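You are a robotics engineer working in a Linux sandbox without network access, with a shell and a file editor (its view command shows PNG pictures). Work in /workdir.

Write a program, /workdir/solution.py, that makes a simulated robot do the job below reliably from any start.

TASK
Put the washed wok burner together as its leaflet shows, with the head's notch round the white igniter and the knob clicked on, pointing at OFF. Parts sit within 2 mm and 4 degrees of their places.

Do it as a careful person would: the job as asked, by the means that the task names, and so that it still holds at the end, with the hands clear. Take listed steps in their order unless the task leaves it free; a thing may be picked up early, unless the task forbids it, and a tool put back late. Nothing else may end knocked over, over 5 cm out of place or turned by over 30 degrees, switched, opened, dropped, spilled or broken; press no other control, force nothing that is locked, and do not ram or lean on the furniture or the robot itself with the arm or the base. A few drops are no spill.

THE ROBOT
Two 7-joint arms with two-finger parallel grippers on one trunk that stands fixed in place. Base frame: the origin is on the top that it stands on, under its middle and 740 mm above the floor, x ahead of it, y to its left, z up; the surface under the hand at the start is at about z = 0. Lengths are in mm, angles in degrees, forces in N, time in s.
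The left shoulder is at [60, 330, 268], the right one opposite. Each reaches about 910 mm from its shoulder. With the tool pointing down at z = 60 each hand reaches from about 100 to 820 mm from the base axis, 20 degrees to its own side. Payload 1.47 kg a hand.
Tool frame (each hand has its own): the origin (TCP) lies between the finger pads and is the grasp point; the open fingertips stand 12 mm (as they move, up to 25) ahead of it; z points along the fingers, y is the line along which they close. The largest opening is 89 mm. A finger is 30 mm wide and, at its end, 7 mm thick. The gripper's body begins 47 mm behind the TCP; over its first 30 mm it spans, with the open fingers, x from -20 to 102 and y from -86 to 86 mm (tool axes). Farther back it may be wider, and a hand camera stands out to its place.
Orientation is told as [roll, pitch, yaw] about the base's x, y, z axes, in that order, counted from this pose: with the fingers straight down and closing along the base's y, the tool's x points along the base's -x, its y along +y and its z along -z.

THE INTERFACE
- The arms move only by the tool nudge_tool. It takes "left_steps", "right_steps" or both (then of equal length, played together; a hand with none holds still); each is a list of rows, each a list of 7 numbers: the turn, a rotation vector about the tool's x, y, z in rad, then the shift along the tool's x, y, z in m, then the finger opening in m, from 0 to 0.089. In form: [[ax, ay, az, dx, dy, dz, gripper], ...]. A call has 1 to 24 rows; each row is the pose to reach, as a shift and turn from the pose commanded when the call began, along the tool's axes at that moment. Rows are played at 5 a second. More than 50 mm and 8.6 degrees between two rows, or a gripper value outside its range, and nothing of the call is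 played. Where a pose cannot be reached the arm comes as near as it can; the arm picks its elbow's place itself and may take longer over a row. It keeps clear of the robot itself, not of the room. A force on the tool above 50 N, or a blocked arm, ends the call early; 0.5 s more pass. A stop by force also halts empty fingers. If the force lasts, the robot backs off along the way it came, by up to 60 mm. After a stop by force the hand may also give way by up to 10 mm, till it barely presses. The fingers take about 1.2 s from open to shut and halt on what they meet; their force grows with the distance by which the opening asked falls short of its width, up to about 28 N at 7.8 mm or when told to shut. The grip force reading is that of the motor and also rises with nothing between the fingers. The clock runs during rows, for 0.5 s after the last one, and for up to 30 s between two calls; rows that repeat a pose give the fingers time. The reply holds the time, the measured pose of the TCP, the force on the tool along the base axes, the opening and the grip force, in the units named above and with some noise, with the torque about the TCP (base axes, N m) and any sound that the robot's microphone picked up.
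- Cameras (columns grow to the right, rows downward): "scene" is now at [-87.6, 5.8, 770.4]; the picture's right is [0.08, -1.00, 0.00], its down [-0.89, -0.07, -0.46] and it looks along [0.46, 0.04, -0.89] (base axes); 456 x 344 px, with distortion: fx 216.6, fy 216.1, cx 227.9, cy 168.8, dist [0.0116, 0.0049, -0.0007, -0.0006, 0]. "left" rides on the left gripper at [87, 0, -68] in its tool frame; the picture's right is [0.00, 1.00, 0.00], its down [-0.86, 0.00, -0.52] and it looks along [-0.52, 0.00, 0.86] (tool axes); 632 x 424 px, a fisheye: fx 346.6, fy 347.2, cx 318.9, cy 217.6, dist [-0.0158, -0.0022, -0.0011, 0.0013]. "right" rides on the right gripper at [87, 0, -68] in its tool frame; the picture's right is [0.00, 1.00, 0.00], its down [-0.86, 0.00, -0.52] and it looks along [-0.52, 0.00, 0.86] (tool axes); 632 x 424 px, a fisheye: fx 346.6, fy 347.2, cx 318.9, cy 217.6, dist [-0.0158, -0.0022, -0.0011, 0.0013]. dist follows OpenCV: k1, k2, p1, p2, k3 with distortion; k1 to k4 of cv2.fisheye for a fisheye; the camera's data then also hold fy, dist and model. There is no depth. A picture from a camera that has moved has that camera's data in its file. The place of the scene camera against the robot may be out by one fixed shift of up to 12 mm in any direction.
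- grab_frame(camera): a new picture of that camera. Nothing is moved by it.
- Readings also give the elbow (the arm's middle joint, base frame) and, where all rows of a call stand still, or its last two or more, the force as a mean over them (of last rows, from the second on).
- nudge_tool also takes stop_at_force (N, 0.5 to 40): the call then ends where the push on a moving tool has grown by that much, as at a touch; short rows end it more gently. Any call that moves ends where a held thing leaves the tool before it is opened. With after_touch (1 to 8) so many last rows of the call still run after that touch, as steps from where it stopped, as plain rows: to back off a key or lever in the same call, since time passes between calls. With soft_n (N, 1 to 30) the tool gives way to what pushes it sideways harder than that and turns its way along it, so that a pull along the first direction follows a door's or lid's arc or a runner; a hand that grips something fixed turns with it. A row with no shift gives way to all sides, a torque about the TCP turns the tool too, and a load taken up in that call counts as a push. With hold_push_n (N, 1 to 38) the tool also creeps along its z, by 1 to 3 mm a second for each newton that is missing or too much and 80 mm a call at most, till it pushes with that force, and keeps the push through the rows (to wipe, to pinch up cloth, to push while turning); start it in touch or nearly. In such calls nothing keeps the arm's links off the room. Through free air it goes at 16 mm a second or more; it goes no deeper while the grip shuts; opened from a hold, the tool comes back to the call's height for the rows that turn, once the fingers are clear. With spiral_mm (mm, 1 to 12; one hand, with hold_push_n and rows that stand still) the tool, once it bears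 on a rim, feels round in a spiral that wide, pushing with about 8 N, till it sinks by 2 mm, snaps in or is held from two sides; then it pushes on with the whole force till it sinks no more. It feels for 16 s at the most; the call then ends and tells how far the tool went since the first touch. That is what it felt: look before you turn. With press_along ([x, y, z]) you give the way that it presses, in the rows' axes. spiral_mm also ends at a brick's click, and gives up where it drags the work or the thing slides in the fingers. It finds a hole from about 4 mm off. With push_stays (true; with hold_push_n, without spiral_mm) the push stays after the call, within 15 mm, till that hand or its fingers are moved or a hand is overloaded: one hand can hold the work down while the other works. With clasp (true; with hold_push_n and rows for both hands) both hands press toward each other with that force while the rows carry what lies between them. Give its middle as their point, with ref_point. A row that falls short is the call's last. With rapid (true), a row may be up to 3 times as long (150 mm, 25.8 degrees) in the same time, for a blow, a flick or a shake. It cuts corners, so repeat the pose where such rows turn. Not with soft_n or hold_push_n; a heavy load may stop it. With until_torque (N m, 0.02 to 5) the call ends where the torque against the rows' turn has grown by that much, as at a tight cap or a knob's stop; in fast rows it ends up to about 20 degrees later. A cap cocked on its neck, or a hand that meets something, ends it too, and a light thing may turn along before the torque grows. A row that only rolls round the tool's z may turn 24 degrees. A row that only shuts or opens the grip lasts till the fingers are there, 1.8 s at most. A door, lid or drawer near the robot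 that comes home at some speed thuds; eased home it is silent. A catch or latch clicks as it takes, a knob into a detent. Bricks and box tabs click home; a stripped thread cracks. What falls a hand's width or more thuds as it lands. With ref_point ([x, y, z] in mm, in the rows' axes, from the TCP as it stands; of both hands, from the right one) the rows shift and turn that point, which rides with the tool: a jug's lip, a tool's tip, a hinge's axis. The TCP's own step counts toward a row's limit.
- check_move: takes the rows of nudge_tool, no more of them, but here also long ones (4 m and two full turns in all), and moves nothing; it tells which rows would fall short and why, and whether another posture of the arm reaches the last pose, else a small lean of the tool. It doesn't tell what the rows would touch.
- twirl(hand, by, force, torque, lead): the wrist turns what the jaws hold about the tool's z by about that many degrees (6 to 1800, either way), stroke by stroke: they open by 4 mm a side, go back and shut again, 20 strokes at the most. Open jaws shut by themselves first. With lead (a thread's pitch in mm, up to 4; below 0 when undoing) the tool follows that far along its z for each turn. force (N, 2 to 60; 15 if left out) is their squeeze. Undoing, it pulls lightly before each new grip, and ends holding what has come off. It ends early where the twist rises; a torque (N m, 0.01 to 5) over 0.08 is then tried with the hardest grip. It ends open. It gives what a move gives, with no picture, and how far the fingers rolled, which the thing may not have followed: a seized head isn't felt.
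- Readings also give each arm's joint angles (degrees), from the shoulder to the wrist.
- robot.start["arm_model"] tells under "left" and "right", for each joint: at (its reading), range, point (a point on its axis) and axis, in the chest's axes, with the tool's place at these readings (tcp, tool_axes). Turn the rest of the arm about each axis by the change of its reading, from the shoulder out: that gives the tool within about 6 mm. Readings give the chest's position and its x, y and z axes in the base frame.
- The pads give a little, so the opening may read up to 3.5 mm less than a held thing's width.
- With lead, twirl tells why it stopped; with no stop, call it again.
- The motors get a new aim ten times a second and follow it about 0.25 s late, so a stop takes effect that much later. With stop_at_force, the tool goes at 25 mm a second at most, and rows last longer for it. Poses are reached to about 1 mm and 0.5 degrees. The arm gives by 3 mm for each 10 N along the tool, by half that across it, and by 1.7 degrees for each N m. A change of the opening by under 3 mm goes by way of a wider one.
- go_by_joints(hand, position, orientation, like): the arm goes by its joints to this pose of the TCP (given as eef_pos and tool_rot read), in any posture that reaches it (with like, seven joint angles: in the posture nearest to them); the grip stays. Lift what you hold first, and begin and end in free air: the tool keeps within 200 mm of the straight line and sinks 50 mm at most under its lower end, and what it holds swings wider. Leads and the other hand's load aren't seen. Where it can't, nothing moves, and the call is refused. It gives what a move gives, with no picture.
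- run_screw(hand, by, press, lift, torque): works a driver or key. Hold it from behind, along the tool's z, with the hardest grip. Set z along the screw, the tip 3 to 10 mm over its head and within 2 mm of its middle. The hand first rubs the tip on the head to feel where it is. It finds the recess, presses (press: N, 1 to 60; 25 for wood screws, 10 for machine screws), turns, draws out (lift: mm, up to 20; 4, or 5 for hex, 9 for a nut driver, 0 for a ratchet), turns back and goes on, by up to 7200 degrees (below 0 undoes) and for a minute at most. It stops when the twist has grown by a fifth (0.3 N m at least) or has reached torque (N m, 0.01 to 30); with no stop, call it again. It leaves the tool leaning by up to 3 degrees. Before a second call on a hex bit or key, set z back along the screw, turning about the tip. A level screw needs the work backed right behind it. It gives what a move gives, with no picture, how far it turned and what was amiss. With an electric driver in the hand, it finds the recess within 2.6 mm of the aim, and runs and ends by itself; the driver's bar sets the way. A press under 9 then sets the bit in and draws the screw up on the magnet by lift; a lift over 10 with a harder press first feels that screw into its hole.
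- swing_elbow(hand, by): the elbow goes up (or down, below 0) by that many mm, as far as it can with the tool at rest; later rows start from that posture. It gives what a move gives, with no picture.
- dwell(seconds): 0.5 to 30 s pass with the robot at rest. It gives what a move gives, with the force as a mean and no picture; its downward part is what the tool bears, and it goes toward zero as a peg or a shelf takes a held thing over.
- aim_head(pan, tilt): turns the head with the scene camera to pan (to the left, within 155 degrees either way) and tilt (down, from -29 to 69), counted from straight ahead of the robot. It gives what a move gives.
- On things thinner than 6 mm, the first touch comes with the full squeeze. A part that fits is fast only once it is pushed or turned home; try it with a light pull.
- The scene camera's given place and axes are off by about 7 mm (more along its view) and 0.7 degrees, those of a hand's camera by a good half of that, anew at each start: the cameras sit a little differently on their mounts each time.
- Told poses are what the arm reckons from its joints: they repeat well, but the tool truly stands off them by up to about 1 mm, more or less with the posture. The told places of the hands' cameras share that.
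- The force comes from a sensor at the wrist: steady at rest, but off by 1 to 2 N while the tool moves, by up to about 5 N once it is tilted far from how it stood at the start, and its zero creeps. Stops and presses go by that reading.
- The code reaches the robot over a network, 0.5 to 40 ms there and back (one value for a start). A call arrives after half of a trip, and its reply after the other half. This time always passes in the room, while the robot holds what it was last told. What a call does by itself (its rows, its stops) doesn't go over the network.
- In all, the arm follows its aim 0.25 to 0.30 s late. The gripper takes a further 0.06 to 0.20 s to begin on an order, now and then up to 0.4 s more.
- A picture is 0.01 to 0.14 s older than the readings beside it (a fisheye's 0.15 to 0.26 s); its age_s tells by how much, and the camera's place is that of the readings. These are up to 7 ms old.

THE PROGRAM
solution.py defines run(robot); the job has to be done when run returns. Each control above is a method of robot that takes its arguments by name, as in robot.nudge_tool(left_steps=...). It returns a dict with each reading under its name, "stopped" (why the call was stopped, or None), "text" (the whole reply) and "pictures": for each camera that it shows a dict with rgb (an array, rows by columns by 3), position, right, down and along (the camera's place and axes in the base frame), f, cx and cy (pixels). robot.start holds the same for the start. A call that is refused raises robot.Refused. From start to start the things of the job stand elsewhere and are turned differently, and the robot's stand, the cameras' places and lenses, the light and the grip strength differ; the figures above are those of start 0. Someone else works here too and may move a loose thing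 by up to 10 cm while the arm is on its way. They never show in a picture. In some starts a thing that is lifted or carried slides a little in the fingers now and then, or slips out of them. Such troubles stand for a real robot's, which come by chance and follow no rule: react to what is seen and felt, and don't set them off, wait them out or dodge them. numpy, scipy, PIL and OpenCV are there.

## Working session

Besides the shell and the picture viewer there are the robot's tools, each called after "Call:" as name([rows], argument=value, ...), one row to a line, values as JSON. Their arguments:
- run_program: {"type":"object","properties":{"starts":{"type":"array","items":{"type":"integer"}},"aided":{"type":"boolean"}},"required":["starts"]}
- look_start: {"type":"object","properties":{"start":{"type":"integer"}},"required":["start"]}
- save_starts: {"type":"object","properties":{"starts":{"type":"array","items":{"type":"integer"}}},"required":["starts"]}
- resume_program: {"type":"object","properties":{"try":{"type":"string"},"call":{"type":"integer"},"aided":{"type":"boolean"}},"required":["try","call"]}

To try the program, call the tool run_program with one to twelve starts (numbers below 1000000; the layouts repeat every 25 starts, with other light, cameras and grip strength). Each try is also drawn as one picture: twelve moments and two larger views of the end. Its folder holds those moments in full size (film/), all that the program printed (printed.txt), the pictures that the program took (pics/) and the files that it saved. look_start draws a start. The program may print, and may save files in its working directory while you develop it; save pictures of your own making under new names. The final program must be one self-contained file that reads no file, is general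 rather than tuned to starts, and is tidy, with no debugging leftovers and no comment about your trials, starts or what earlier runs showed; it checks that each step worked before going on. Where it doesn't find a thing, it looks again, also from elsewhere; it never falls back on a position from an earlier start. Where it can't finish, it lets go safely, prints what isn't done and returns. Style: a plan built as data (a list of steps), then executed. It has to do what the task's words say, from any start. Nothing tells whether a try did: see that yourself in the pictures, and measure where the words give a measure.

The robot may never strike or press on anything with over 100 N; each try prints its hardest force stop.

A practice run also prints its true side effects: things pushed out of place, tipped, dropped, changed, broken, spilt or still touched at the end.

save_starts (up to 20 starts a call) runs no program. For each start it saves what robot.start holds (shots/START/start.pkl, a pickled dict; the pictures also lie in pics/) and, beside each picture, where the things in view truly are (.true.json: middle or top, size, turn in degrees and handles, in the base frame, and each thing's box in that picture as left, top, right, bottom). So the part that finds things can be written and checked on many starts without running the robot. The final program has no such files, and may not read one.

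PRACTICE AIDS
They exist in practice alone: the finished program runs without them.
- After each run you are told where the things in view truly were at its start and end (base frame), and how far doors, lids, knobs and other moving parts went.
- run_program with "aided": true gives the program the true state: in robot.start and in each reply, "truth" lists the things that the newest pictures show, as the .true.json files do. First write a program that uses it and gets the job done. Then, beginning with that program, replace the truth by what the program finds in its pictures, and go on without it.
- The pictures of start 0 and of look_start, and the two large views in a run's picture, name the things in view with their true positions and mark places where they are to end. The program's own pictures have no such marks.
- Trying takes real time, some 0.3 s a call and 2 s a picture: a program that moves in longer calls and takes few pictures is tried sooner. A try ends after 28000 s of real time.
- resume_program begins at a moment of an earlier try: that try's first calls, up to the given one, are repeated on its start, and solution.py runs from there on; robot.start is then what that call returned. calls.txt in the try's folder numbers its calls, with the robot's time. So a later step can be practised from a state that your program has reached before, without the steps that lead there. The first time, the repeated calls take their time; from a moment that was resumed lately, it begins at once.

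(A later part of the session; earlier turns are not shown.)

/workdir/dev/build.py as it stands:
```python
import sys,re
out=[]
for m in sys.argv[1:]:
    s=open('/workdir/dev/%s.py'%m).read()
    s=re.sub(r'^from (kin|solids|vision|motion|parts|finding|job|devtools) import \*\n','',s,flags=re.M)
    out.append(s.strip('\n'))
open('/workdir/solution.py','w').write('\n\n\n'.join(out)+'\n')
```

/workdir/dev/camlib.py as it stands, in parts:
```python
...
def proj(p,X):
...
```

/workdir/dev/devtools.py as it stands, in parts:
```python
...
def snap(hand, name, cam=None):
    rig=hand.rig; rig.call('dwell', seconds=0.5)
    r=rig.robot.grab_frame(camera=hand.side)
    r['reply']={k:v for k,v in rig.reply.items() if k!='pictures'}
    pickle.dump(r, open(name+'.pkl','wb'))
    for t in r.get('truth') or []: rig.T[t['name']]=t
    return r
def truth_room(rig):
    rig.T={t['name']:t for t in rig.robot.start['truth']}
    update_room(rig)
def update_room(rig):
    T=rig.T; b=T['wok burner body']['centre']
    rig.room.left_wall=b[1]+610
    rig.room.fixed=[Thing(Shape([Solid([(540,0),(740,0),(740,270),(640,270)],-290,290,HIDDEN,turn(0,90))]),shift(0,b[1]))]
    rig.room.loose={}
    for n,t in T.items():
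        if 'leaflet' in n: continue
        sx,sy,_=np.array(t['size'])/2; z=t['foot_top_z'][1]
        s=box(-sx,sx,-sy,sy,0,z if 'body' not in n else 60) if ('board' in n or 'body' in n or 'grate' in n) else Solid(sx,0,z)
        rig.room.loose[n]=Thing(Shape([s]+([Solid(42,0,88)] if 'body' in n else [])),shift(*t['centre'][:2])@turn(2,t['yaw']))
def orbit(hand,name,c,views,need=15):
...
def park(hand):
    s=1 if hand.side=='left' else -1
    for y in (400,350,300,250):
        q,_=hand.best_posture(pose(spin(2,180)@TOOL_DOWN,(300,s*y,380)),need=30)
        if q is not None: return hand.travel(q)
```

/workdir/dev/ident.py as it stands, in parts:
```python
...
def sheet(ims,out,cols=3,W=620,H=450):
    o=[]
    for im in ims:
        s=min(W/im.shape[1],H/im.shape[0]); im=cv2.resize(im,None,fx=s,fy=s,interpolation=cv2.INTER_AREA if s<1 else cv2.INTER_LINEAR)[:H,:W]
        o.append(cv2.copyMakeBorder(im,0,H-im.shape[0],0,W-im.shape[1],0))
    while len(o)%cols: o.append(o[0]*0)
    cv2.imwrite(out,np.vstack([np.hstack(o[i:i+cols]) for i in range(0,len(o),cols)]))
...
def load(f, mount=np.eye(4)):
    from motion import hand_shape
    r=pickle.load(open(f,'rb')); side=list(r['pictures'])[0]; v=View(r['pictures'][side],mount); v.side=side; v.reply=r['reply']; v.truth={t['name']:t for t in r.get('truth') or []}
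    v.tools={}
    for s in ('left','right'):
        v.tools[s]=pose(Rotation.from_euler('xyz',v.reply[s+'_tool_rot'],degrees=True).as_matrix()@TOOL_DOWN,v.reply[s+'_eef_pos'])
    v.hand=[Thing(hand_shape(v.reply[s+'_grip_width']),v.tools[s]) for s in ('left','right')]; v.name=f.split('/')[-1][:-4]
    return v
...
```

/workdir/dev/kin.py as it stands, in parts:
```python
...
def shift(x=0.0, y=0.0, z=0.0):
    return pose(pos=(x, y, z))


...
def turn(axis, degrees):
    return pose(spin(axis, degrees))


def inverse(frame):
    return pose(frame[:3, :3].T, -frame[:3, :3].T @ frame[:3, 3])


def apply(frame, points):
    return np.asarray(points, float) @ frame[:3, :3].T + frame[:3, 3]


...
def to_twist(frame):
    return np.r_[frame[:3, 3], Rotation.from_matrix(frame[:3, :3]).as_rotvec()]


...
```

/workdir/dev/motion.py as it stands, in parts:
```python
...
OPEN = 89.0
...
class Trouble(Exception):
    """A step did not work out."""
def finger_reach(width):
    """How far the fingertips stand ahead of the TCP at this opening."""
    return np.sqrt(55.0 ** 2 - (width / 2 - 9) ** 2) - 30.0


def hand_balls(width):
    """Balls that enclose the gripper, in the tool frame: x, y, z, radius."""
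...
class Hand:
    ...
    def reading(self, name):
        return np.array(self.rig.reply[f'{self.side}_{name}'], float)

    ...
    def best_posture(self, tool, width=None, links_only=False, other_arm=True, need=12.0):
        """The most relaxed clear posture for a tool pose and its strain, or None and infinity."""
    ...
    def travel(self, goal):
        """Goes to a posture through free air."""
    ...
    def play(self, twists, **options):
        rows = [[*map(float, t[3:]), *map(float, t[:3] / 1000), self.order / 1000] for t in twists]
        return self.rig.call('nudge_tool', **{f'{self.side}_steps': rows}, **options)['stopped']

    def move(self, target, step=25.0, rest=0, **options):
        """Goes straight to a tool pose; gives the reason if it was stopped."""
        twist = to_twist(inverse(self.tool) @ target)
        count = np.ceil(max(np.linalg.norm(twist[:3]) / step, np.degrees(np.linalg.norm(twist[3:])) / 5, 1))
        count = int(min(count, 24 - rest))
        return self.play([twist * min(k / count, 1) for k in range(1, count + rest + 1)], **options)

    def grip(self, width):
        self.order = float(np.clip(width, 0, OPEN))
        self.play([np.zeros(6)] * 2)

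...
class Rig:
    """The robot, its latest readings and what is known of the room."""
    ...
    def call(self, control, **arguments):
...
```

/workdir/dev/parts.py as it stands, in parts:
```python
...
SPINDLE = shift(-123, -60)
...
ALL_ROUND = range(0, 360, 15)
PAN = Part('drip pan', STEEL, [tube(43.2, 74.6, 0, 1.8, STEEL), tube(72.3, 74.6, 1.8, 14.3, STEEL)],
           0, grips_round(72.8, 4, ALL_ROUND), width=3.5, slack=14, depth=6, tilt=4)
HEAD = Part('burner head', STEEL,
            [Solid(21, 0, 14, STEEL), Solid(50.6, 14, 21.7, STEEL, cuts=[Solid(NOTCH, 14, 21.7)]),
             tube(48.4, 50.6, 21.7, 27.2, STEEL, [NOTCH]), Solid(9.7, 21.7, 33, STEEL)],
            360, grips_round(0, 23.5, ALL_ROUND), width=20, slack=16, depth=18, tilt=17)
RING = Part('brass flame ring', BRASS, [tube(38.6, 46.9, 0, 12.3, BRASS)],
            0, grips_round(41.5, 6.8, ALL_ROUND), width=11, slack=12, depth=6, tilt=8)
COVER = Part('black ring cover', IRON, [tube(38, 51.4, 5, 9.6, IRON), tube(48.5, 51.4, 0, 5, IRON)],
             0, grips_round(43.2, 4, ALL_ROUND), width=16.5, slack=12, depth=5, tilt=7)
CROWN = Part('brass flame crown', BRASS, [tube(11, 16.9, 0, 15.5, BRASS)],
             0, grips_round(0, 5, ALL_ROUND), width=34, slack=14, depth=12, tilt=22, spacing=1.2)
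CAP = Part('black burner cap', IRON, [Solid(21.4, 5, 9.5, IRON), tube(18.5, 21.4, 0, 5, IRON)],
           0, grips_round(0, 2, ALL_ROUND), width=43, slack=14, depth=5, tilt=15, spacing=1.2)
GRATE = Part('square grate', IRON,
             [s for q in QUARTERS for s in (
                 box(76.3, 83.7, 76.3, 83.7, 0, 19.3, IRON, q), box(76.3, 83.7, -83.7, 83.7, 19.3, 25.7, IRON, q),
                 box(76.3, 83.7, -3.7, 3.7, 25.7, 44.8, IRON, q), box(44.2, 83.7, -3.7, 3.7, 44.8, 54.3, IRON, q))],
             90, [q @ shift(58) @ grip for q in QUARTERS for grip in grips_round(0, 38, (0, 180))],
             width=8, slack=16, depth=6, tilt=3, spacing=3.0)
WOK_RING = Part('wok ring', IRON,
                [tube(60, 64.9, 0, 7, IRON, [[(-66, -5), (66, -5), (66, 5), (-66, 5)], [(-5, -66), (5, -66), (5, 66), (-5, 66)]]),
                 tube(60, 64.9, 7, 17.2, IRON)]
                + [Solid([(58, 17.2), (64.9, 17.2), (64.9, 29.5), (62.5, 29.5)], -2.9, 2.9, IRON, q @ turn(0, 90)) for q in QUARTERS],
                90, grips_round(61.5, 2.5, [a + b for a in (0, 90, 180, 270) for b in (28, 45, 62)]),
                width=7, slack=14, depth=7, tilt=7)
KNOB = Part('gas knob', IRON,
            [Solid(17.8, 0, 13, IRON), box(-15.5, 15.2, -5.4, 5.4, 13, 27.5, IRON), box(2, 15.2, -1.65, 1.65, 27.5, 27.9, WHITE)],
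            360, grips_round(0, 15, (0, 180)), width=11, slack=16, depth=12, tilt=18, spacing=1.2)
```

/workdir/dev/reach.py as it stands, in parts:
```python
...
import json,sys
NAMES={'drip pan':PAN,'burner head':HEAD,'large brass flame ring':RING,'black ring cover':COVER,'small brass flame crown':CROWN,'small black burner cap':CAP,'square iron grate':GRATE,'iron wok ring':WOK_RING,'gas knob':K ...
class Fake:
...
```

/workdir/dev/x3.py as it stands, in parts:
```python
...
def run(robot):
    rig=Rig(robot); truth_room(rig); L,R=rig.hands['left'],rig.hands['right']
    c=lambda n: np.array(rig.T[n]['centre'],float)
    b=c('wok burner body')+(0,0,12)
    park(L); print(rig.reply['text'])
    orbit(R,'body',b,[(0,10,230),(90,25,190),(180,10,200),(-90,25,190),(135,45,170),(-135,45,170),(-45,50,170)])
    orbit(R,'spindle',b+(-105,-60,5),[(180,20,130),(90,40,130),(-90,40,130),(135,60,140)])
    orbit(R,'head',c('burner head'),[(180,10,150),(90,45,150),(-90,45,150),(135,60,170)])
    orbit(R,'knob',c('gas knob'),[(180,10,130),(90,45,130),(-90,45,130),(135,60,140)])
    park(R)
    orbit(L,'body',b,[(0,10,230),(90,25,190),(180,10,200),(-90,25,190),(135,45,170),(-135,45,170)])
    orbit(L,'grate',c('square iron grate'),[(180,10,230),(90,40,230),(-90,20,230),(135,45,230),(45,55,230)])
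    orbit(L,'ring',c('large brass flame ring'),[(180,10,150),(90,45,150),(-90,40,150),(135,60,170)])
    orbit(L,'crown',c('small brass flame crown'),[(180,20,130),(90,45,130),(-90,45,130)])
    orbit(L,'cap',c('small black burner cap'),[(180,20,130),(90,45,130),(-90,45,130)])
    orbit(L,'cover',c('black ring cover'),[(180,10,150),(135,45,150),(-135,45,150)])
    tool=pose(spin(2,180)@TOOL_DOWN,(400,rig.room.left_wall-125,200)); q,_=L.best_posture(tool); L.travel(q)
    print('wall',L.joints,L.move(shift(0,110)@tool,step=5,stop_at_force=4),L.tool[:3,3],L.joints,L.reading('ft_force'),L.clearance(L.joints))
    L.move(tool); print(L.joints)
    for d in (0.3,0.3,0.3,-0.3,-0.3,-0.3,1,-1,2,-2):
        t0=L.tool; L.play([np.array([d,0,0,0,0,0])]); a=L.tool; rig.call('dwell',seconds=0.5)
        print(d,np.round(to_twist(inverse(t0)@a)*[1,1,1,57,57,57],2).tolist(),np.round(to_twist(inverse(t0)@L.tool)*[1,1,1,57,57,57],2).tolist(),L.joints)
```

```bash
cd /workdir && cat > dev/x4.py <<'E'
from devtools import *
from parts import *
NAMES={'drip pan':PAN,'burner head':HEAD,'large brass flame ring':RING,'black ring cover':COVER,'small brass flame crown':CROWN,'small black burner cap':CAP,'square iron grate':GRATE,'iron wok ring':WOK_RING,'gas knob':KNOB}
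SEAT={PAN:0,HEAD:0,RING:22,COVER:29.5,CROWN:22,CAP:32.5,GRATE:0,WOK_RING:47.5,KNOB:1}
D=np.array([1,1,1,57.3,57.3,57.3])
def r2(x): return np.round(x,2).tolist()
def err(h,t): 
    return r2(np.r_[h.tool[:3,3]-t[:3,3],Rotation.from_matrix(h.tool[:3,:3]@t[:3,:3].T).as_rotvec()*57.3])
def settle(h,t,n=4):
    for i in range(n):
        e=to_twist(inverse(h.tool)@t)
        print('   settle',err(h,t))
        if np.linalg.norm(e[:3])<0.25 and np.linalg.norm(e[3:])<0.004: return
        h.play([e+(0,0,-4,0,0,0),e])
    print('   settle end',err(h,t))
def tframe(t,p): return shift(*t['centre'][:2],t['centre'][2]-t['size'][2]/2)@turn(2,t['yaw']+{HEAD:-90,KNOB:90}.get(p,0))
def force(h):
    h.rig.call('dwell',seconds=0.6); return np.r_[h.reading('ft_force'),h.reading('ft_torque')]
def run(robot):
    rig=Rig(robot); truth_room(rig); L,R=rig.hands['left'],rig.hands['right']
    b=rig.T['wok burner body']; yaw=b['yaw']+90
    body=shift(*b['centre'][:2],55)@turn(2,yaw)@shift(18.4)
    for h in (L,R):
        park(h)
    for h in (L,R):
        orbit(h,'body',body[:3,3],[(0,10,230),(90,25,190),(180,10,200),(-90,25,190),(135,45,170)]); park(h)
    for n,p in NAMES.items():
      try:
        print('=====',n,rig.calls)
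        h=R if p in (PAN,HEAD,WOK_RING,KNOB) else L
        seat=body@(SPINDLE if p is KNOB else np.eye(4))@shift(z=SEAT[p])
        w=p.width+p.slack
        for attempt in range(3):
            update_room(rig); rig.room.loose={k:v for k,v in rig.room.loose.items() if k!=n and 'board' not in k}
            t=rig.T[n]; f=tframe(t,p); res=[]
            for g in p.grips:
                g=g@shift(z=-finger_reach(p.width)); q,s=h.best_posture(shift(z=50)@f@g,w)
                if q is None or h.best_posture(f@g,w,True)[0] is None: continue
                res.append((s+((q[6]-60*(1 if h is L else -1)*0)/100)**2,g,q))
            res.sort(key=lambda r:r[0]); found=None
            for s,g,q in res:
                opts=[]
                for a in range(0,360,p.period or 30):
                    tool=seat@turn(2,a)@g; q2,s2=h.best_posture(shift(z=60)@tool,w,True)
                    if q2 is None: continue
                    fb=hand_balls(w)[:24]; ig=np.linalg.norm((apply(tool,fb[:,:3])-apply(body,[-33,0,30]))[:,:2],axis=1).min()
                    if p in (RING,COVER) and ig<15: continue
                    opts.append((s2+(q2[6]/100)**2,tool,q2))
                if opts: found=min(opts,key=lambda r:r[0]); break
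            if found is None: raise Trouble('no grip')
            h.grip(OPEN); h.travel(q); snap(h,'%s_hover%d'%(n.split()[-1]+str(len(n)),attempt))
            if np.linalg.norm(np.subtract(rig.T[n]['centre'],t['centre']))<2: break
        tag=n.split()[-1]+str(len(n))
        print(' truth',t,'q',q,'grip',to_twist(g)*D)
        h.grip(w); f0=force(h); print(' width',h.width,'F',f0)
        settle(h,shift(z=50)@f@g)
        print(' down',h.move(f@g,step=10,stop_at_force=5),err(h,f@g),h.reading('ft_force'))
        h.grip(0); print(' gripped',h.width,h.reading('grip_force'),r2(force(h)-f0),err(h,f@g))
        snap(h,tag+'_gripped')
        print(' up',h.move(shift(z=50)@f@g,step=10),h.width,r2(force(h)-f0))
        snap(h,tag+'_lifted'); print(' truth',rig.T[n],h.tool[:3,3])
        h.move(shift(z=110)@f@g)
        _,tool,q2=found
        rig.room.loose={k:v for k,v in rig.room.loose.items() if k!=n}
        high=shift(z=230-seat[2,3])@tool; q3,_=h.best_posture(high); h.travel(q3)
        c=(high@inverse(g))[:3,3]+(0,0,8); o=h.other; sy=90 if o is R else -90
        orbit(o,tag+'_under',c,[(sy,110,190),(sy+35,80,190)],need=8); print(' truth',rig.T[n],h.tool[:3,3],h.width)
        park(o)
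        h.move(shift(z=p.depth+12)@tool)
        snap(h,tag+'_over'); t=rig.T[n]; print(' truth',t,'seat',seat[:3,3])
        settle(h,shift(z=p.depth+12)@tool); f1=force(h)
        st=h.move(shift(z=-6)@tool,step=2,stop_at_force=4); print(' place',st,err(h,tool),r2(force(h)-f1))
        snap(h,tag+'_down'); print(' truth',rig.T[n])
        if p is KNOB:
            st=h.play([np.zeros(6)]*10,hold_push_n=20,spiral_mm=3); print(rig.reply['text'],err(h,tool))
        h.grip(p.width+8); h.move(shift(z=50)@h.tool); h.grip(OPEN)
        snap(h,tag+'_placed'); print(' truth',rig.T[n])
        h.move(shift(z=60)@h.tool); park(h)
      except Trouble as e:
        print('TROUBLE',e); h.grip(OPEN)
E
python3 dev/build.py kin solids vision motion parts devtools x4 && python3 -c "import solution"
```

```text
(no output)
```

Call:
run_program(starts=[6], aided=true)

```text
start 6: the program crashed; ended at 467 s after 390 calls; force stops 0; side effects: none; picture: runs/006_start6/film.png
truly, at the start (base frame, mm): wok burner body middle [344.0, 44.0, 44.0], turned -88.0 degrees; drip pan middle [362.0, -201.0, 17.0], turned 101.0 degrees; burner head middle [202.0, -149.0, 26.0], turned 91.0 degrees; large brass flame ring middle [198.0, 513.0, 16.0], turned 109.0 degrees; black ring cover middle [227.0, 375.0, 14.0], turned 80.0 degrees; small brass flame crown middle [148.0, 170.0, 8.0], turned 27.0 degrees; small black burner cap middle [386.0, 225.0, 14.0], turned -173.0 degrees; square iron grate middle [489.0, 436.0, 32.0], turned 46.0 degrees; iron wok ring middle [318.0, -454.0, 24.0], turned -110.0 degrees; gas knob middle [219.0, -315.0, 23.0], turned 49.0 degrees; wok burner leaflet middle [640.0, 52.0, 133.0], turned -89.0 degrees; grate board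 middle [340.0, 365.0, 5.0], turned -97.0 degrees; burner board middle [338.0, -292.0, 5.0], turned -94.0 degrees
truly, at the end (base frame, mm): wok burner body middle [344.0, 44.0, 44.0], turned -88.0 degrees; drip pan middle [362.0, 45.0, 63.0], turned 127.0 degrees; burner head middle [365.0, 44.0, 78.0], turned 92.0 degrees; large brass flame ring middle [370.0, 44.0, 88.0], turned -10.0 degrees; black ring cover middle [359.0, 37.0, 102.0], turned 87.0 degrees; small brass flame crown middle [148.0, 170.0, 8.0], turned 27.0 degrees; small black burner cap middle [378.0, 44.0, 91.0], turned -140.0 degrees; square iron grate middle [364.0, 44.0, 90.0], turned 2.0 degrees; iron wok ring middle [362.0, 44.0, 132.0], turned 2.0 degrees; gas knob middle [219.0, -315.0, 23.0], turned 49.0 degrees; grate board middle [340.0, 365.0, 5.0], turned -97.0 degrees; burner board middle [338.0, -292.0, 5.0], turned -94.0 degrees
 0.15, 0.28, 0.01, 0.14, 0.2]
   settle [-0.2, -0.05, -0.22, 0.01, 0.14, -0.3]
   settle [-0.1, -0.05, 0.38, -0.02, -0.42, 0.2]
   settle [0.3, 0.15, -0.32, 0.01, 0.14, -0.2]
   settle end [-0.3, -0.05, 0.08, 0.01, 0.14, 0.2]
 down None [0.4, -0.05, -0.12, 0.06, -0.22, -0.3] [-0.1 -0.3  0.2]
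 gripped 6.5 28.3 [0.5, -0.2, 0.0, -0.01, -0.02, 0.02] [0.6, -0.05, -0.12, 0.06, -0.22, -0.3]
 up None 6.5 [0.1, 0.0, -2.7, 0.09, -0.09, 0.0]
 truth {'name': 'iron wok ring', 'centre': [317.0, -454.0, 73.0], 'size': [130.0, 130.0, 30.0], 'yaw': -110.0, 'tilt': 1, 'foot_top_z': [57.0, 90.0]} [ 363.5 -413.1   86.5]
ring13_under 0 0 legs 3 t 4.4 [-1.   0.3  1.1 -0.3 -0.1  0.4  0.2] [ 0.4  0.4 -0.2  0.2 -0.  -0.2]
ring13_under 1 go_by_joints was refused: it found no way there; nothing moved
 truth {'name': 'iron wok ring', 'centre': [363.0, 42.0, 244.0], 'size': [130.0, 130.0, 30.0], 'yaw': 2.0, 'tilt': 1, 'foot_top_z': [227.0, 261.0]} [307.8  70.3 257.3] 6.5
 truth {'name': 'iron wok ring', 'centre': [362.0, 45.0, 136.0], 'size': [130.0, 130.0, 30.0], 'yaw': 2.0, 'tilt': 1, 'foot_top_z': [119.0, 153.0]} seat [362.4  44.6 102.5]
   settle [-0.51, 1.1, 0.48, -0.13, -0.05, 0.0]
   settle [-0.11, 0.1, 0.38, -0.13, -0.05, 0.0]
   settle [0.09, 0.5, -0.02, -0.13, -0.05, 0.0]
   settle [0.09, -0.7, -0.12, 0.04, 0.09, 0.0]
   settle end [0.19, 0.5, -0.52, 0.09, -0.04, 0.0]
 place stopped in row 6 (right hand): the force on the tool changed by as much as was asked; the commanded pose now lies on the row's line, as far along as the tool got [0.29, 0.1, 13.98, 0.09, -0.27, -0.0] [0.3, 0.0, 2.1, -0.08, -0.11, -0.01]
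 truth {'name': 'iron wok ring', 'centre': [362.0, 44.0, 132.0], 'size': [130.0, 130.0, 30.0], 'yaw': 2.0, 'tilt': 0, 'foot_top_z': [117.0, 147.0]}
 truth {'name': 'iron wok ring', 'centre': [362.0, 44.0, 132.0], 'size': [130.0, 130.0, 30.0], 'yaw': 2.0, 'tilt': 1, 'foot_top_z': [116.0, 148.0]}
===== gas knob 329
Traceback (most recent call last):
  File "solution.py", line 781, in run
    update_room(rig); rig.room.loose={k:v for k,v in rig.room.loose.items() if k!=n and 'board' not in k}
    ~~~~~~~~~~~^^^^^
  File "solution.py", line 729, in update_room
    sx,sy,_=np.array(t['size'])/2; z=t['foot_top_z'][1]
                     ~^^^^^^^^
KeyError: 'size'
```

```bash
cd /workdir; cut -c1-260 runs/006_start6/printed.txt | head -230
```

```text
body 0 0 legs 2 t 4.1 [ 5.9 -0.1 -5.9 -0.1  0.4  0.1 -0.3] [-0.  -1.   0.6 -0.1  0.1  0. ]
body 1 0 legs 1 t 2.7 [-1.3 -0.   1.4 -0.   0.1  0.2  0.1] [-0.4  0.4 -0.3 -0.  -0.1 -0.1]
body 2 0 legs 1 t 2.8 [-1.1 -0.2  1.1  0.1  0.6 -0.  -0.4] [ 0.  -0.1 -0.3 -0.1  0.  -0.1]
body 3 0 legs 1 t 2.3 [ 1.3  0.2 -1.4 -0.2 -0.3  0.3  0.2] [ 0.5  0.6  0.3  0.1  0.2 -0. ]
body 4 0 legs 2 t 4.1 [-3.   0.1  3.2  0.1 -0.8 -0.   0.5] [-0.   0.9  0.3 -0.  -0.   0.2]
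body 0 0 legs 2 t 4.1 [-0.5  0.   0.4 -0.1  0.1  0.1 -0.2] [-0.4 -0.1  0.3 -0.2  0.2 -0.1]
body 1 0 legs 3 t 7.8 [ 2.4  0.  -2.5 -0.1  0.4  0.2 -0.3] [-0.   0.1  0.2 -0.1  0.1  0. ]
body 2 0 legs 1 t 2.2 [ 5.9 -0.  -5.9  0.1 -0.3 -0.1  0.2] [ 0.  -0.1 -0.3  0.1  0.1 -0.1]
body 3 0 legs 1 t 2.9 [-5.8 -0.   6.  -0.1 -0.7  0.1  0.3] [ 0.3 -0.4 -0.3  0.1 -0.  -0.2]
body 4 0 legs 1 t 2.9 [ 3.8 -0.1 -4.1 -0.1  0.8  0.3 -0.7] [ 0.3  0.1 -0.2 -0.  -0.1 -0.1]
===== drip pan 33
 truth {'name': 'drip pan', 'centre': [362.0, -201.0, 17.0], 'size': [150.0, 150.0, 15.0], 'yaw': 101.0, 'tilt': 0, 'foot_top_z': [9.0, 24.0]} q [ 32.9 -11.7   2.9 155.5   1.   36.1   9. ] grip [  70.3   18.8   28.5  142.8 -109.6    0. ]
 width 17.6 F [ 0.2 -0.2  0.2  0.   0.  -0. ]
   settle [0.21, 0.07, 0.28, -0.04, 0.09, 0.0]
   settle [-0.39, 0.27, -0.02, 0.0, 0.0, 0.0]
   settle [0.31, -0.03, -0.92, -0.04, 0.09, 0.0]
   settle [-0.79, -0.03, 0.18, -0.13, 0.05, 0.0]
   settle end [0.71, 0.27, 0.58, 0.22, -0.23, 0.0]
 down None [-0.39, -0.53, 0.38, 0.04, -0.09, 0.0] [0.  0.1 0.1]
 gripped 4.3 25.6 [-0.4, 0.1, -0.1, -0.02, -0.01, -0.01] [-0.39, -0.53, 0.18, 0.04, -0.09, 0.0]
 up None 4.3 [-0.3, 0.1, -1.1, 0.05, -0.02, 0.0]
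 truth {'name': 'drip pan', 'centre': [362.0, -201.0, 65.0], 'size': [150.0, 150.0, 15.0], 'yaw': 100.0, 'tilt': 1, 'foot_top_z': [57.0, 74.0]} [ 330.2 -135.9   87.6]
pan8_under 0 0 legs 3 t 5.7 [-4.8  0.1  4.7 -0.   0.3  0.7 -0.1] [ 0.6 -0.2 -0.2  0.  -0.  -0. ]
pan8_under 1 no free way for the left arm
 truth {'name': 'drip pan', 'centre': [361.0, 44.0, 235.0], 'size': [150.0, 150.0, 15.0], 'yaw': 123.0, 'tilt': 1, 'foot_top_z': [226.0, 244.0]} [309.   94.  258.4] 4.1
 truth {'name': 'drip pan', 'centre': [362.0, 45.0, 77.0], 'size': [150.0, 150.0, 15.0], 'yaw': 127.0, 'tilt': 1, 'foot_top_z': [67.0, 87.0]} seat [362.4  44.6  55. ]
   settle [0.25, -0.09, 0.18, 0.07, 0.07, 0.0]
   settle [0.45, 0.21, -0.12, 0.07, 0.07, 0.1]
   settle [-0.15, -0.69, -0.22, -0.34, -0.37, 0.0]
   settle [-0.15, 0.61, 0.28, 0.2, 0.22, 0.0]
   settle end [0.15, -0.29, 0.18, -0.2, -0.22, 0.0]
 place stopped in row 11 (right hand): the force on the tool changed by as much as was asked; the commanded pose now lies on the row's line, as far along as the tool got [0.35, 0.21, 2.08, 0.2, 0.22, -0.1] [0.2, -0.2, 0.8, 0.02, -0.04, -0.01]
 truth {'name': 'drip pan', 'centre': [362.0, 45.0, 63.0], 'size': [150.0, 150.0, 15.0], 'yaw': 127.0, 'tilt': 0, 'foot_top_z': [55.0, 70.0]}
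 truth {'name': 'drip pan', 'centre': [362.0, 45.0, 63.0], 'size': [150.0, 150.0, 15.0], 'yaw': 127.0, 'tilt': 0, 'foot_top_z': [55.0, 70.0]}
===== burner head 76
 truth {'name': 'burner head', 'centre': [202.0, -149.0, 26.0], 'size': [101.0, 101.0, 34.0], 'yaw': 91.0, 'tilt': 0, 'foot_top_z': [9.0, 43.0]} q [ 50.8 -41.4   1.4 172.8   1.2  48.6   5. ] grip [  0.    0.   48.5 166.3  68.9   0. ]
 width 35.1 F [-0.2  0.2 -0.1 -0.  -0.   0. ]
   settle [0.1, -0.1, 0.21, 0.14, 0.0, 0.1]
   settle [0.1, -0.1, -0.09, 0.14, 0.0, 0.1]
 down None [-0.4, -0.6, -0.19, -0.42, -0.01, 0.1] [-0.4 -0.1 -0.3]
 gripped 20.0 27.3 [-0.2, -0.3, 0.2, 0.01, -0.01, 0.0] [-0.4, -0.5, -0.19, -0.49, -0.08, -0.2]
 up None 20.0 [-0.3, -0.2, -1.6, 0.03, -0.03, -0.01]
 truth {'name': 'burner head', 'centre': [203.0, -148.0, 76.0], 'size': [101.0, 101.0, 34.0], 'yaw': 91.0, 'tilt': 1, 'foot_top_z': [59.0, 94.0]} [ 201.9 -148.6  107.3]
head11_under 0 0 legs 2 t 3.0 [-0.4  0.2  0.4 -0.1 -0.1  0.3 -0.3] [ 0.1 -0.2  0.1  0.2 -0.1  0.2]
head11_under 1 0 legs 2 t 3.5 [-0.9 -0.   1.2 -0.2  2.7  0.6 -2.1] [-0.1  0.1 -0.3  0.  -0.1  0.2]
 truth {'name': 'burner head', 'centre': [363.0, 46.0, 247.0], 'size': [101.0, 101.0, 34.0], 'yaw': 92.0, 'tilt': 0, 'foot_top_z': [230.0, 265.0]} [361.9  44.6 278.6] 20.0
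 truth {'name': 'burner head', 'centre': [363.0, 46.0, 102.0], 'size': [101.0, 101.0, 34.0], 'yaw': 92.0, 'tilt': 1, 'foot_top_z': [85.0, 120.0]} seat [362.4  44.6  55. ]
   settle [-0.19, 0.06, 0.11, -0.01, 0.28, -0.0]
   settle [-0.19, 0.36, 0.01, 0.08, -0.21, -0.0]
   settle [0.21, -0.24, -0.09, 0.06, 0.36, -0.0]
   settle [0.11, -0.24, -0.29, 0.08, -0.21, -0.0]
   settle end [0.01, 0.06, -0.09, 0.08, -0.21, -0.0]
 place stopped in row 10 (right hand): the force on the tool changed by as much as was asked; the commanded pose now lies on the row's line, as far along as the tool got [0.41, 0.46, 16.31, 0.08, -0.21, 0.1] [-0.7, -0.1, -0.1, 0.02, -0.1, 0.0]
 truth {'name': 'burner head', 'centre': [364.0, 46.0, 89.0], 'size': [101.0, 101.0, 34.0], 'yaw': 92.0, 'tilt': 2, 'foot_top_z': [69.0, 109.0]}
 truth {'name': 'burner head', 'centre': [365.0, 46.0, 78.0], 'size': [101.0, 101.0, 34.0], 'yaw': 92.0, 'tilt': 20, 'foot_top_z': [42.0, 114.0]}
===== large brass flame ring 119
 truth {'name': 'large brass flame ring', 'centre': [198.0, 513.0, 16.0], 'size': [94.0, 94.0, 13.0], 'yaw': 109.0, 'tilt': 0, 'foot_top_z': [9.0, 22.0]} q [-43.8 -31.8  -0.7 170.6  -0.6  41.1  35. ] grip [-20.7 -35.9  31.7 173.9 -46.6   0. ]
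 width 22.7 F [ 0.  -0.1 -0.6  0.   0.   0. ]
   settle [-0.24, 0.22, -0.09, -0.14, -0.18, 0.0]
   settle [-0.24, 0.12, 0.01, 0.02, 0.1, 0.1]
   settle [-0.14, 0.02, 0.31, 0.02, 0.1, -0.0]
   settle [0.06, 0.12, 0.21, 0.02, 0.1, -0.0]
   settle end [0.56, 0.12, 0.21, 0.02, 0.1, -0.0]
 down None [0.36, -0.28, -0.49, 0.02, 0.1, -0.0] [ 0.   0.1 -0.3]
 gripped 11.1 28.5 [0.5, 0.1, 0.1, 0.02, 0.05, -0.03] [0.16, -0.38, -0.59, 0.02, -0.41, -0.0]
 up None 11.1 [-0.2, 0.0, -1.8, -0.03, -0.1, -0.01]
 truth {'name': 'large brass flame ring', 'centre': [198.0, 513.0, 67.0], 'size': [94.0, 94.0, 13.0], 'yaw': 108.0, 'tilt': 1, 'foot_top_z': [60.0, 74.0]} [238.7 504.8  91.7]
ring22_under 0 0 legs 4 t 6.6 [-0.1  1.   0.4 -0.3  2.   0.9 -1.5] [ 0.   0.4 -0.2 -0.2 -0.  -0.1]
ring22_under 1 30 legs 2 t 3.2 [-1.2 -0.1  1.4  0.  -0.3 -0.2  0.1] [-0.2  0.4  0.1 -0.2  0.2 -0.2]
 truth {'name': 'large brass flame ring', 'centre': [363.0, 46.0, 237.0], 'size': [94.0, 94.0, 13.0], 'yaw': 1.0, 'tilt': 0, 'foot_top_z': [230.0, 243.0]} [343.5   9.3 261.6] 11.1
TROUBLE no free way for the right arm
===== black ring cover 148
 truth {'name': 'black ring cover', 'centre': [227.0, 375.0, 14.0], 'size': [103.0, 103.0, 10.0], 'yaw': 80.0, 'tilt': 0, 'foot_top_z': [9.0, 19.0]} q [-17.9 -43.   -1.6 177.3  -1.5  45.8 -73. ] grip [  30.5  -30.5   29.    68.9 -166.3   -0. ]
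 width 28.9 F [-0.3  0.2 -0.6 -0.  -0.1  0. ]
   settle [0.21, -0.08, 0.11, 0.02, 0.14, 0.1]
 down None [-0.89, 0.02, -0.19, -0.06, 0.08, 0.1] [-0.2  0.  -0.9]
 gripped 15.7 27.5 [0.5, -0.1, -0.1, 0.09, 0.1, -0.03] [-0.99, 0.02, -0.29, 0.01, -0.36, 0.1]
 up None 15.7 [0.0, -0.4, -1.6, 0.09, -0.04, -0.01]
 truth {'name': 'black ring cover', 'centre': [228.0, 375.0, 65.0], 'size': [103.0, 103.0, 10.0], 'yaw': 80.0, 'tilt': 1, 'foot_top_z': [59.0, 71.0]} [263.3 399.8  88.4]
cover16_under 0 0 legs 2 t 3.2 [-0.2  1.2  0.8 -0.2  3.1  0.6 -2.1] [-0.2  0.6 -0.1  0.1 -0.   0. ]
cover16_under 1 50 legs 2 t 3.4 [-0.3 -0.1  0.3 -0.1 -0.1 -0.  -0.1] [-0.3  0.1 -0.2  0.1  0.1 -0.2]
 truth {'name': 'black ring cover', 'centre': [362.0, 44.0, 236.0], 'size': [103.0, 103.0, 10.0], 'yaw': 92.0, 'tilt': 0, 'foot_top_z': [230.0, 241.0]} [392.2  76.4 259.2] 15.7
 truth {'name': 'black ring cover', 'centre': [362.0, 45.0, 107.0], 'size': [103.0, 103.0, 10.0], 'yaw': 93.0, 'tilt': 0, 'foot_top_z': [102.0, 113.0]} seat [362.4  44.6  84.5]
   settle [-0.15, 0.76, 0.21, 0.07, 0.07, 0.3]
   settle [-0.95, -0.44, -0.49, 0.14, 0.0, -0.2]
   settle [1.35, -0.24, 0.31, 0.14, 0.0, -0.1]
   settle [-0.85, 0.56, -0.39, -0.35, -0.08, 0.4]
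   settle end [0.25, 0.16, 0.71, 0.28, 0.01, -0.1]
 place stopped in row 6 (left hand): the force on the tool changed by as much as was asked; the commanded pose now lies on the row's line, as far along as the tool got [0.35, -0.54, 12.71, 0.14, 0.15, -0.3] [0.6, 0.3, 0.3, -0.03, 0.09, 0.01]
 truth {'name': 'black ring cover', 'centre': [362.0, 44.0, 105.0], 'size': [103.0, 103.0, 10.0], 'yaw': 92.0, 'tilt': 4, 'foot_top_z': [96.0, 114.0]}
 truth {'name': 'black ring cover', 'centre': [361.0, 41.0, 101.0], 'size': [103.0, 103.0, 10.0], 'yaw': 92.0, 'tilt': 11, 'foot_top_z': [86.0, 115.0]}
===== small brass flame crown 189
TROUBLE go_by_joints was refused: it found no way there; nothing moved
===== small black burner cap 193
 truth {'name': 'small black burner cap', 'centre': [386.0, 225.0, 14.0], 'size': [43.0, 43.0, 10.0], 'yaw': -173.0, 'tilt': 0, 'foot_top_z': [9.0, 20.0]} q [ 23.2  -9.2  -5.5 153.8  -1.5  35.4 -49. ] grip [  0.    0.   25.6 109.6 142.8   0. ]
 width 56.7 F [-0.2 -0.4 -0.5  0.1 -0.   0. ]
   settle [0.1, -0.2, -0.26, -0.06, -0.13, -0.2]
   settle [0.1, -0.3, 0.74, 0.04, -0.09, 0.4]
   settle [-0.7, 0.6, 0.04, 0.04, 0.45, -0.1]
   settle [0.5, 0.0, -0.26, 0.0, 0.0, -0.2]
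   settle end [0.3, -0.1, 0.04, 0.0, 0.0, -0.1]
 down None [0.1, -0.2, -0.26, 0.0, 0.0, 0.4] [ 0.  -0.7 -0.3]
 gripped 42.9 27.4 [0.2, -0.1, -0.1, 0.0, 0.04, 0.01] [-0.1, -0.3, -0.06, 0.04, -0.09, 0.3]
 up None 42.9 [0.0, -0.1, -0.7, 0.02, 0.0, 0.0]
 truth {'name': 'small black burner cap', 'centre': [386.0, 225.0, 64.0], 'size': [43.0, 43.0, 10.0], 'yaw': -174.0, 'tilt': 0, 'foot_top_z': [59.0, 70.0]} [385.7 225.4  84.4]
cap22_under 0 0 legs 3 t 4.5 [-0.2  1.2  0.6 -0.3  2.3  0.9 -1.4] [-0.1  0.4 -0.3 -0.2 -0.   0.1]
cap22_under 1 50 legs 2 t 3.2 [-0.1 -0.   0.1  0.  -0.1  0.1  0.1] [-0.4  0.5  0.1 -0.1  0.   0. ]
 truth {'name': 'small black burner cap', 'centre': [363.0, 44.0, 235.0], 'size': [43.0, 43.0, 10.0], 'yaw': -149.0, 'tilt': 0, 'foot_top_z': [230.0, 240.0]} [362.4  44.5 255.2] 42.9
 truth {'name': 'small black burner cap', 'centre': [363.0, 45.0, 111.0], 'size': [43.0, 43.0, 10.0], 'yaw': -149.0, 'tilt': 0, 'foot_top_z': [106.0, 117.0]} seat [362.4  44.6  87.5]
   settle [0.01, -0.04, 1.54, -0.15, 0.14, 0.0]
   settle [-0.29, 0.16, 1.44, 0.2, 0.36, -0.1]
   settle [-0.29, -1.04, 1.24, -0.07, -0.07, 0.3]
   settle [0.71, -0.04, 0.94, -0.21, 0.06, -0.2]
   settle end [0.61, -0.14, 1.04, 0.15, -0.14, 0.1]
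 place stopped in row 3 (left hand): the force on the tool changed by as much as was asked; the commanded pose now lies on the row's line, as far along as the tool got [0.21, 0.66, 18.24, 0.08, -0.21, 0.3] [1.4, 0.2, -8.5, 0.06, -0.2, 0.04]
 truth {'name': 'small black burner cap', 'centre': [362.0, 46.0, 112.0], 'size': [43.0, 43.0, 10.0], 'yaw': -148.0, 'tilt': 0, 'foot_top_z': [106.0, 117.0]}
 truth {'name': 'small black burner cap', 'centre': [378.0, 44.0, 91.0], 'size': [43.0, 43.0, 10.0], 'yaw': -140.0, 'tilt': 20, 'foot_top_z': [75.0, 106.0]}
===== square iron grate 238
 truth {'name': 'square iron grate', 'centre': [489.0, 436.0, 32.0], 'size': [168.0, 168.0, 55.0], 'yaw': 46.0, 'tilt': 3, 'foot_top_z': [0.0, 64.0]} q [-10.5  12.4  -7.2 121.1   2.1  46.6  27. ] grip [ 58.    0.   62.8 180.   -0.    0. ]
 width 23.5 F [-0.3 -0.4 -0.5  0.1 -0.1  0. ]
   settle [0.21, -0.12, 0.03, 0.07, 0.21, 0.1]
   settle [-0.69, -0.12, -0.37, 0.15, -0.28, 0.1]
   settle [0.11, -0.02, 0.73, -0.07, 0.21, -0.2]
   settle [-0.09, -0.32, -0.07, -0.07, -0.21, -0.2]
   settle end [0.31, 0.78, -0.47, -0.07, 0.21, 0.3]
 down None [-0.29, -0.02, 0.03, -0.14, -0.14, -0.2] [ 0.1 -0.5 -0.5]
 gripped 8.1 27.5 [0.8, 0.1, 0.4, -0.16, 0.2, 0.0] [-0.29, -0.02, 0.13, -0.07, -0.21, -0.2]
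 up None 8.1 [0.2, 0.2, -4.5, 0.15, -0.14, 0.0]
 truth {'name': 'square iron grate', 'centre': [491.0, 436.0, 78.0], 'size': [168.0, 168.0, 55.0], 'yaw': 46.0, 'tilt': 0, 'foot_top_z': [50.0, 106.0]} [530.3 477.4 117. ]
grate17_under 0 0 legs 3 t 4.3 [ 0.1  1.1  0.3 -0.5  3.4  1.  -2.7] [ 0.5 -0.2  0.1 -0.1 -0.3  0.1]
grate17_under 1 30 legs 2 t 3.3 [-1.2  0.1  1.3 -0.2 -0.1  0.   0.2] [-0.3 -0.4 -0.2 -0.1 -0.   0.1]
 truth {'name': 'square iron grate', 'centre': [363.0, 46.0, 253.0], 'size': [168.0, 168.0, 55.0], 'yaw': 2.0, 'tilt': 1, 'foot_top_z': [224.0, 282.0]} [420.5  47.8 292.3] 8.1
 truth {'name': 'square iron grate', 'centre': [363.0, 44.0, 97.0], 'size': [168.0, 168.0, 55.0], 'yaw': 2.0, 'tilt': 1, 'foot_top_z': [67.0, 126.0]} seat [362.4  44.6  55. ]
   settle [-0.45, -0.47, 0.83, -0.2, 0.09, -0.2]
   settle [0.25, -1.47, 0.53, -0.2, -0.01, -0.2]
   settle [0.25, 0.63, -0.47, 0.3, -0.09, 0.3]
   settle [-0.15, -0.17, -0.37, -0.2, 0.09, -0.2]
   settle end [0.15, -0.17, 0.13, -0.2, 0.09, -0.2]
 place stopped in row 3 (left hand): the force on the tool changed by as much as was asked; the commanded pose now lies on the row's line, as far along as the tool got [0.35, -0.27, 16.43, 0.19, 0.41, 0.1] [-0.3, -0.2, 1.0, 0.04, 0.06, -0.01]
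 truth {'name': 'square iron grate', 'centre': [363.0, 44.0, 95.0], 'size': [168.0, 168.0, 55.0], 'yaw': 2.0, 'tilt': 1, 'foot_top_z': [66.0, 123.0]}
 truth {'name': 'square iron grate', 'centre': [364.0, 45.0, 90.0], 'size': [168.0, 168.0, 55.0], 'yaw': 2.0, 'tilt': 5, 'foot_top_z': [55.0, 125.0]}
===== iron wok ring 283
 truth {'name': 'iron wok ring', 'centre': [318.0, -454.0, 24.0], 'size': [130.0, 130.0, 30.0], 'yaw': -110.0, 'tilt': 0, 'foot_top_z': [9.0, 39.0]} q [-14.5 -15.   -0.9 159.   -0.4  35.9  33. ] grip [-54.3  28.9  27.2 154.3  92.7   0. ]
 width 21.3 F [-0.4  0.1  0.5 -0.  -0.1 -0. ]
   settle [0.3, 0.15, 0.28, 0.01, 0.14, 0.2]
   settle [-0.2, -0.05, -0.22, 0.01, 0.14, -0.3]
   settle [-0.1, -0.05, 0.38, -0.02, -0.42, 0.2]
   settle [0.3, 0.15, -0.32, 0.01, 0.14, -0.2]
   settle end [-0.3, -0.05, 0.08, 0.01, 0.14, 0.2]
 down None [0.4, -0.05, -0.12, 0.06, -0.22, -0.3] [-0.1 -0.3  0.2]
 gripped 6.5 28.3 [0.5, -0.2, 0.0, -0.01, -0.02, 0.02] [0.6, -0.05, -0.12, 0.06, -0.22, -0.3]
 up None 6.5 [0.1, 0.0, -2.7, 0.09, -0.09, 0.0]
 truth {'name': 'iron wok ring', 'centre': [317.0, -454.0, 73.0], 'size': [130.0, 130.0, 30.0], 'yaw': -110.0, 'tilt': 1, 'foot_top_z': [57.0, 90.0]} [ 363.5 -413.1   86.5]
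ring13_under 0 0 legs 3 t 4.4 [-1.   0.3  1.1 -0.3 -0.1  0.4  0.2] [ 0.4  0.4 -0.2  0.2 -0.  -0.2]
ring13_under 1 go_by_joints was refused: it found no way there; nothing moved
 truth {'name': 'iron wok ring', 'centre': [363.0, 42.0, 244.0], 'size': [130.0, 130.0, 30.0], 'yaw': 2.0, 'tilt': 1, 'foot_top_z': [227.0, 261.0]} [307.8  70.3 257.3] 6.5
 truth {'name': 'iron wok ring', 'centre': [362.0, 45.0, 136.0], 'size': [130.0, 130.0, 30.0], 'yaw': 2.0, 'tilt': 1, 'foot_top_z': [119.0, 153.0]} seat [362.4  44.6 102.5]
   settle [-0.51, 1.1, 0.48, -0.13, -0.05, 0.0]
   settle [-0.11, 0.1, 0.38, -0.13, -0.05, 0.0]
   settle [0.09, 0.5, -0.02, -0.13, -0.05, 0.0]
   settle [0.09, -0.7, -0.12, 0.04, 0.09, 0.0]
   settle end [0.19, 0.5, -0.52, 0.09, -0.04, 0.0]
 place stopped in row 6 (right hand): the force on the tool changed by as much as was asked; the commanded pose now lies on the row's line, as far along as the tool got [0.29, 0.1, 13.98, 0.09, -0.27, -0.0] [0.3, 0.0, 2.1, -0.08, -0.11, -0.01]
 truth {'name': 'iron wok ring', 'centre': [362.0, 44.0, 132.0], 'size': [130.0, 130.0, 30.0], 'yaw': 2.0, 'tilt': 0, 'foot_top_z': [117.0, 147.0]}
 truth {'name': 'iron wok ring', 'centre': [362.0, 44.0, 132.0], 'size': [130.0, 130.0, 30.0], 'yaw': 2.0, 'tilt': 1, 'foot_top_z': [116.0, 148.0]}
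===== gas knob 329
Traceback (most recent call last):
  File "solution.py", line 781, in run
    update_room(rig); rig.room.loose={k:v for k,v in rig.room.loose.items() if k!=n and 'board' not in k}
    ~~~~~~~~~~~^^^^^
  File "solution.py", line 729, in update_room
    sx,sy,_=np.array(t['size'])/2; z=t['foot_top_z'][1]
                     ~^^^^^^^^
KeyError: 'size'
```

View /workdir/runs/006_start6/film.png

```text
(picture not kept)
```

```bash
cd /workdir/runs/006_start6 && ls *.pkl | tr '\n' ' '; cat > /workdir/dev/crop.py <<'E'
import sys, pickle, cv2, numpy as np
sys.path.insert(0,'/workdir/dev')
from camlib import proj
from ident import sheet
def crop(f,name,half):
    r=pickle.load(open(f,'rb')); p=list(r['pictures'].values())[0]
    t=[t for t in r['truth'] if name in t['name']]
    c=np.array(t[0]['centre'],float); uv=proj(p,c); h=int(half*p['f']/np.linalg.norm(c-p['position']))
    im=cv2.copyMakeBorder(p['rgb'][...,::-1],400,400,400,400,0); u,v=(uv+400).astype(int)
    im=im[v-int(h*.72):v+int(h*.72),u-h:u+h][::-1,::-1]
    im=cv2.resize(np.ascontiguousarray(im),None,fx=4,fy=4,interpolation=cv2.INTER_CUBIC)
    return (255*(im/255.)**0.6).astype(np.uint8)
if __name__=='__main__':
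    a=sys.argv[2:]; sheet([crop(a[i],a[i+1],float(a[i+2])) for i in range(0,len(a),3)],sys.argv[1],3,520,380)
E
python3 /workdir/dev/crop.py /workdir/pics/m.png pan8_under_l_0.pkl pan 90 head11_under_l_0.pkl head 65 head11_under_l_1.pkl head 65 head11_down.pkl head 70 ring22_under_r_0.pkl 'flame ring' 65 cover16_under_r_0.pkl cover 65 cap22_under_r_0.pkl cap 40 grate17_under_r_0.pkl 'iron grate' 120 ring13_under_l_0.pkl 'wok ring' 90
```

```text
body_l_0.pkl body_l_1.pkl body_l_2.pkl body_l_3.pkl body_l_4.pkl body_r_0.pkl body_r_1.pkl body_r_2.pkl body_r_3.pkl body_r_4.pkl cap22_down.pkl cap22_gripped.pkl cap22_hover0.pkl cap22_lifted.pkl cap22_over.pkl cap22_placed.pkl cap22_under_r_0.pkl cap22_under_r_1.pkl cover16_down.pkl cover16_gripped.pkl cover16_hover0.pkl cover16_lifted.pkl cover16_over.pkl cover16_placed.pkl cover16_under_r_0.pkl cover16_under_r_1.pkl grate17_down.pkl grate17_gripped.pkl grate17_hover0.pkl grate17_lifted.pkl grate17_over.pkl grate17_placed.pkl grate17_under_r_0.pkl grate17_under_r_1.pkl head11_down.pkl head11_gripped.pkl head11_hover0.pkl head11_lifted.pkl head11_over.pkl head11_placed.pkl head11_under_l_0.pkl head11_under_l_1.pkl pan8_down.pkl pan8_gripped.pkl pan8_hover0.pkl pan8_lifted.pkl pan8_over.pkl pan8_placed.pkl pan8_under_l_0.pkl ring13_down.pkl ring13_gripped.pkl ring13_hover0.pkl ring13_lifted.pkl ring13_over.pkl ring13_placed.pkl ring13_under_l_0.pkl ring22_gripped.pkl ring22_hover0.pkl ring22_lifted.pkl ring22_under_r_0.pkl ring22_under_r_1.pkl 
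```

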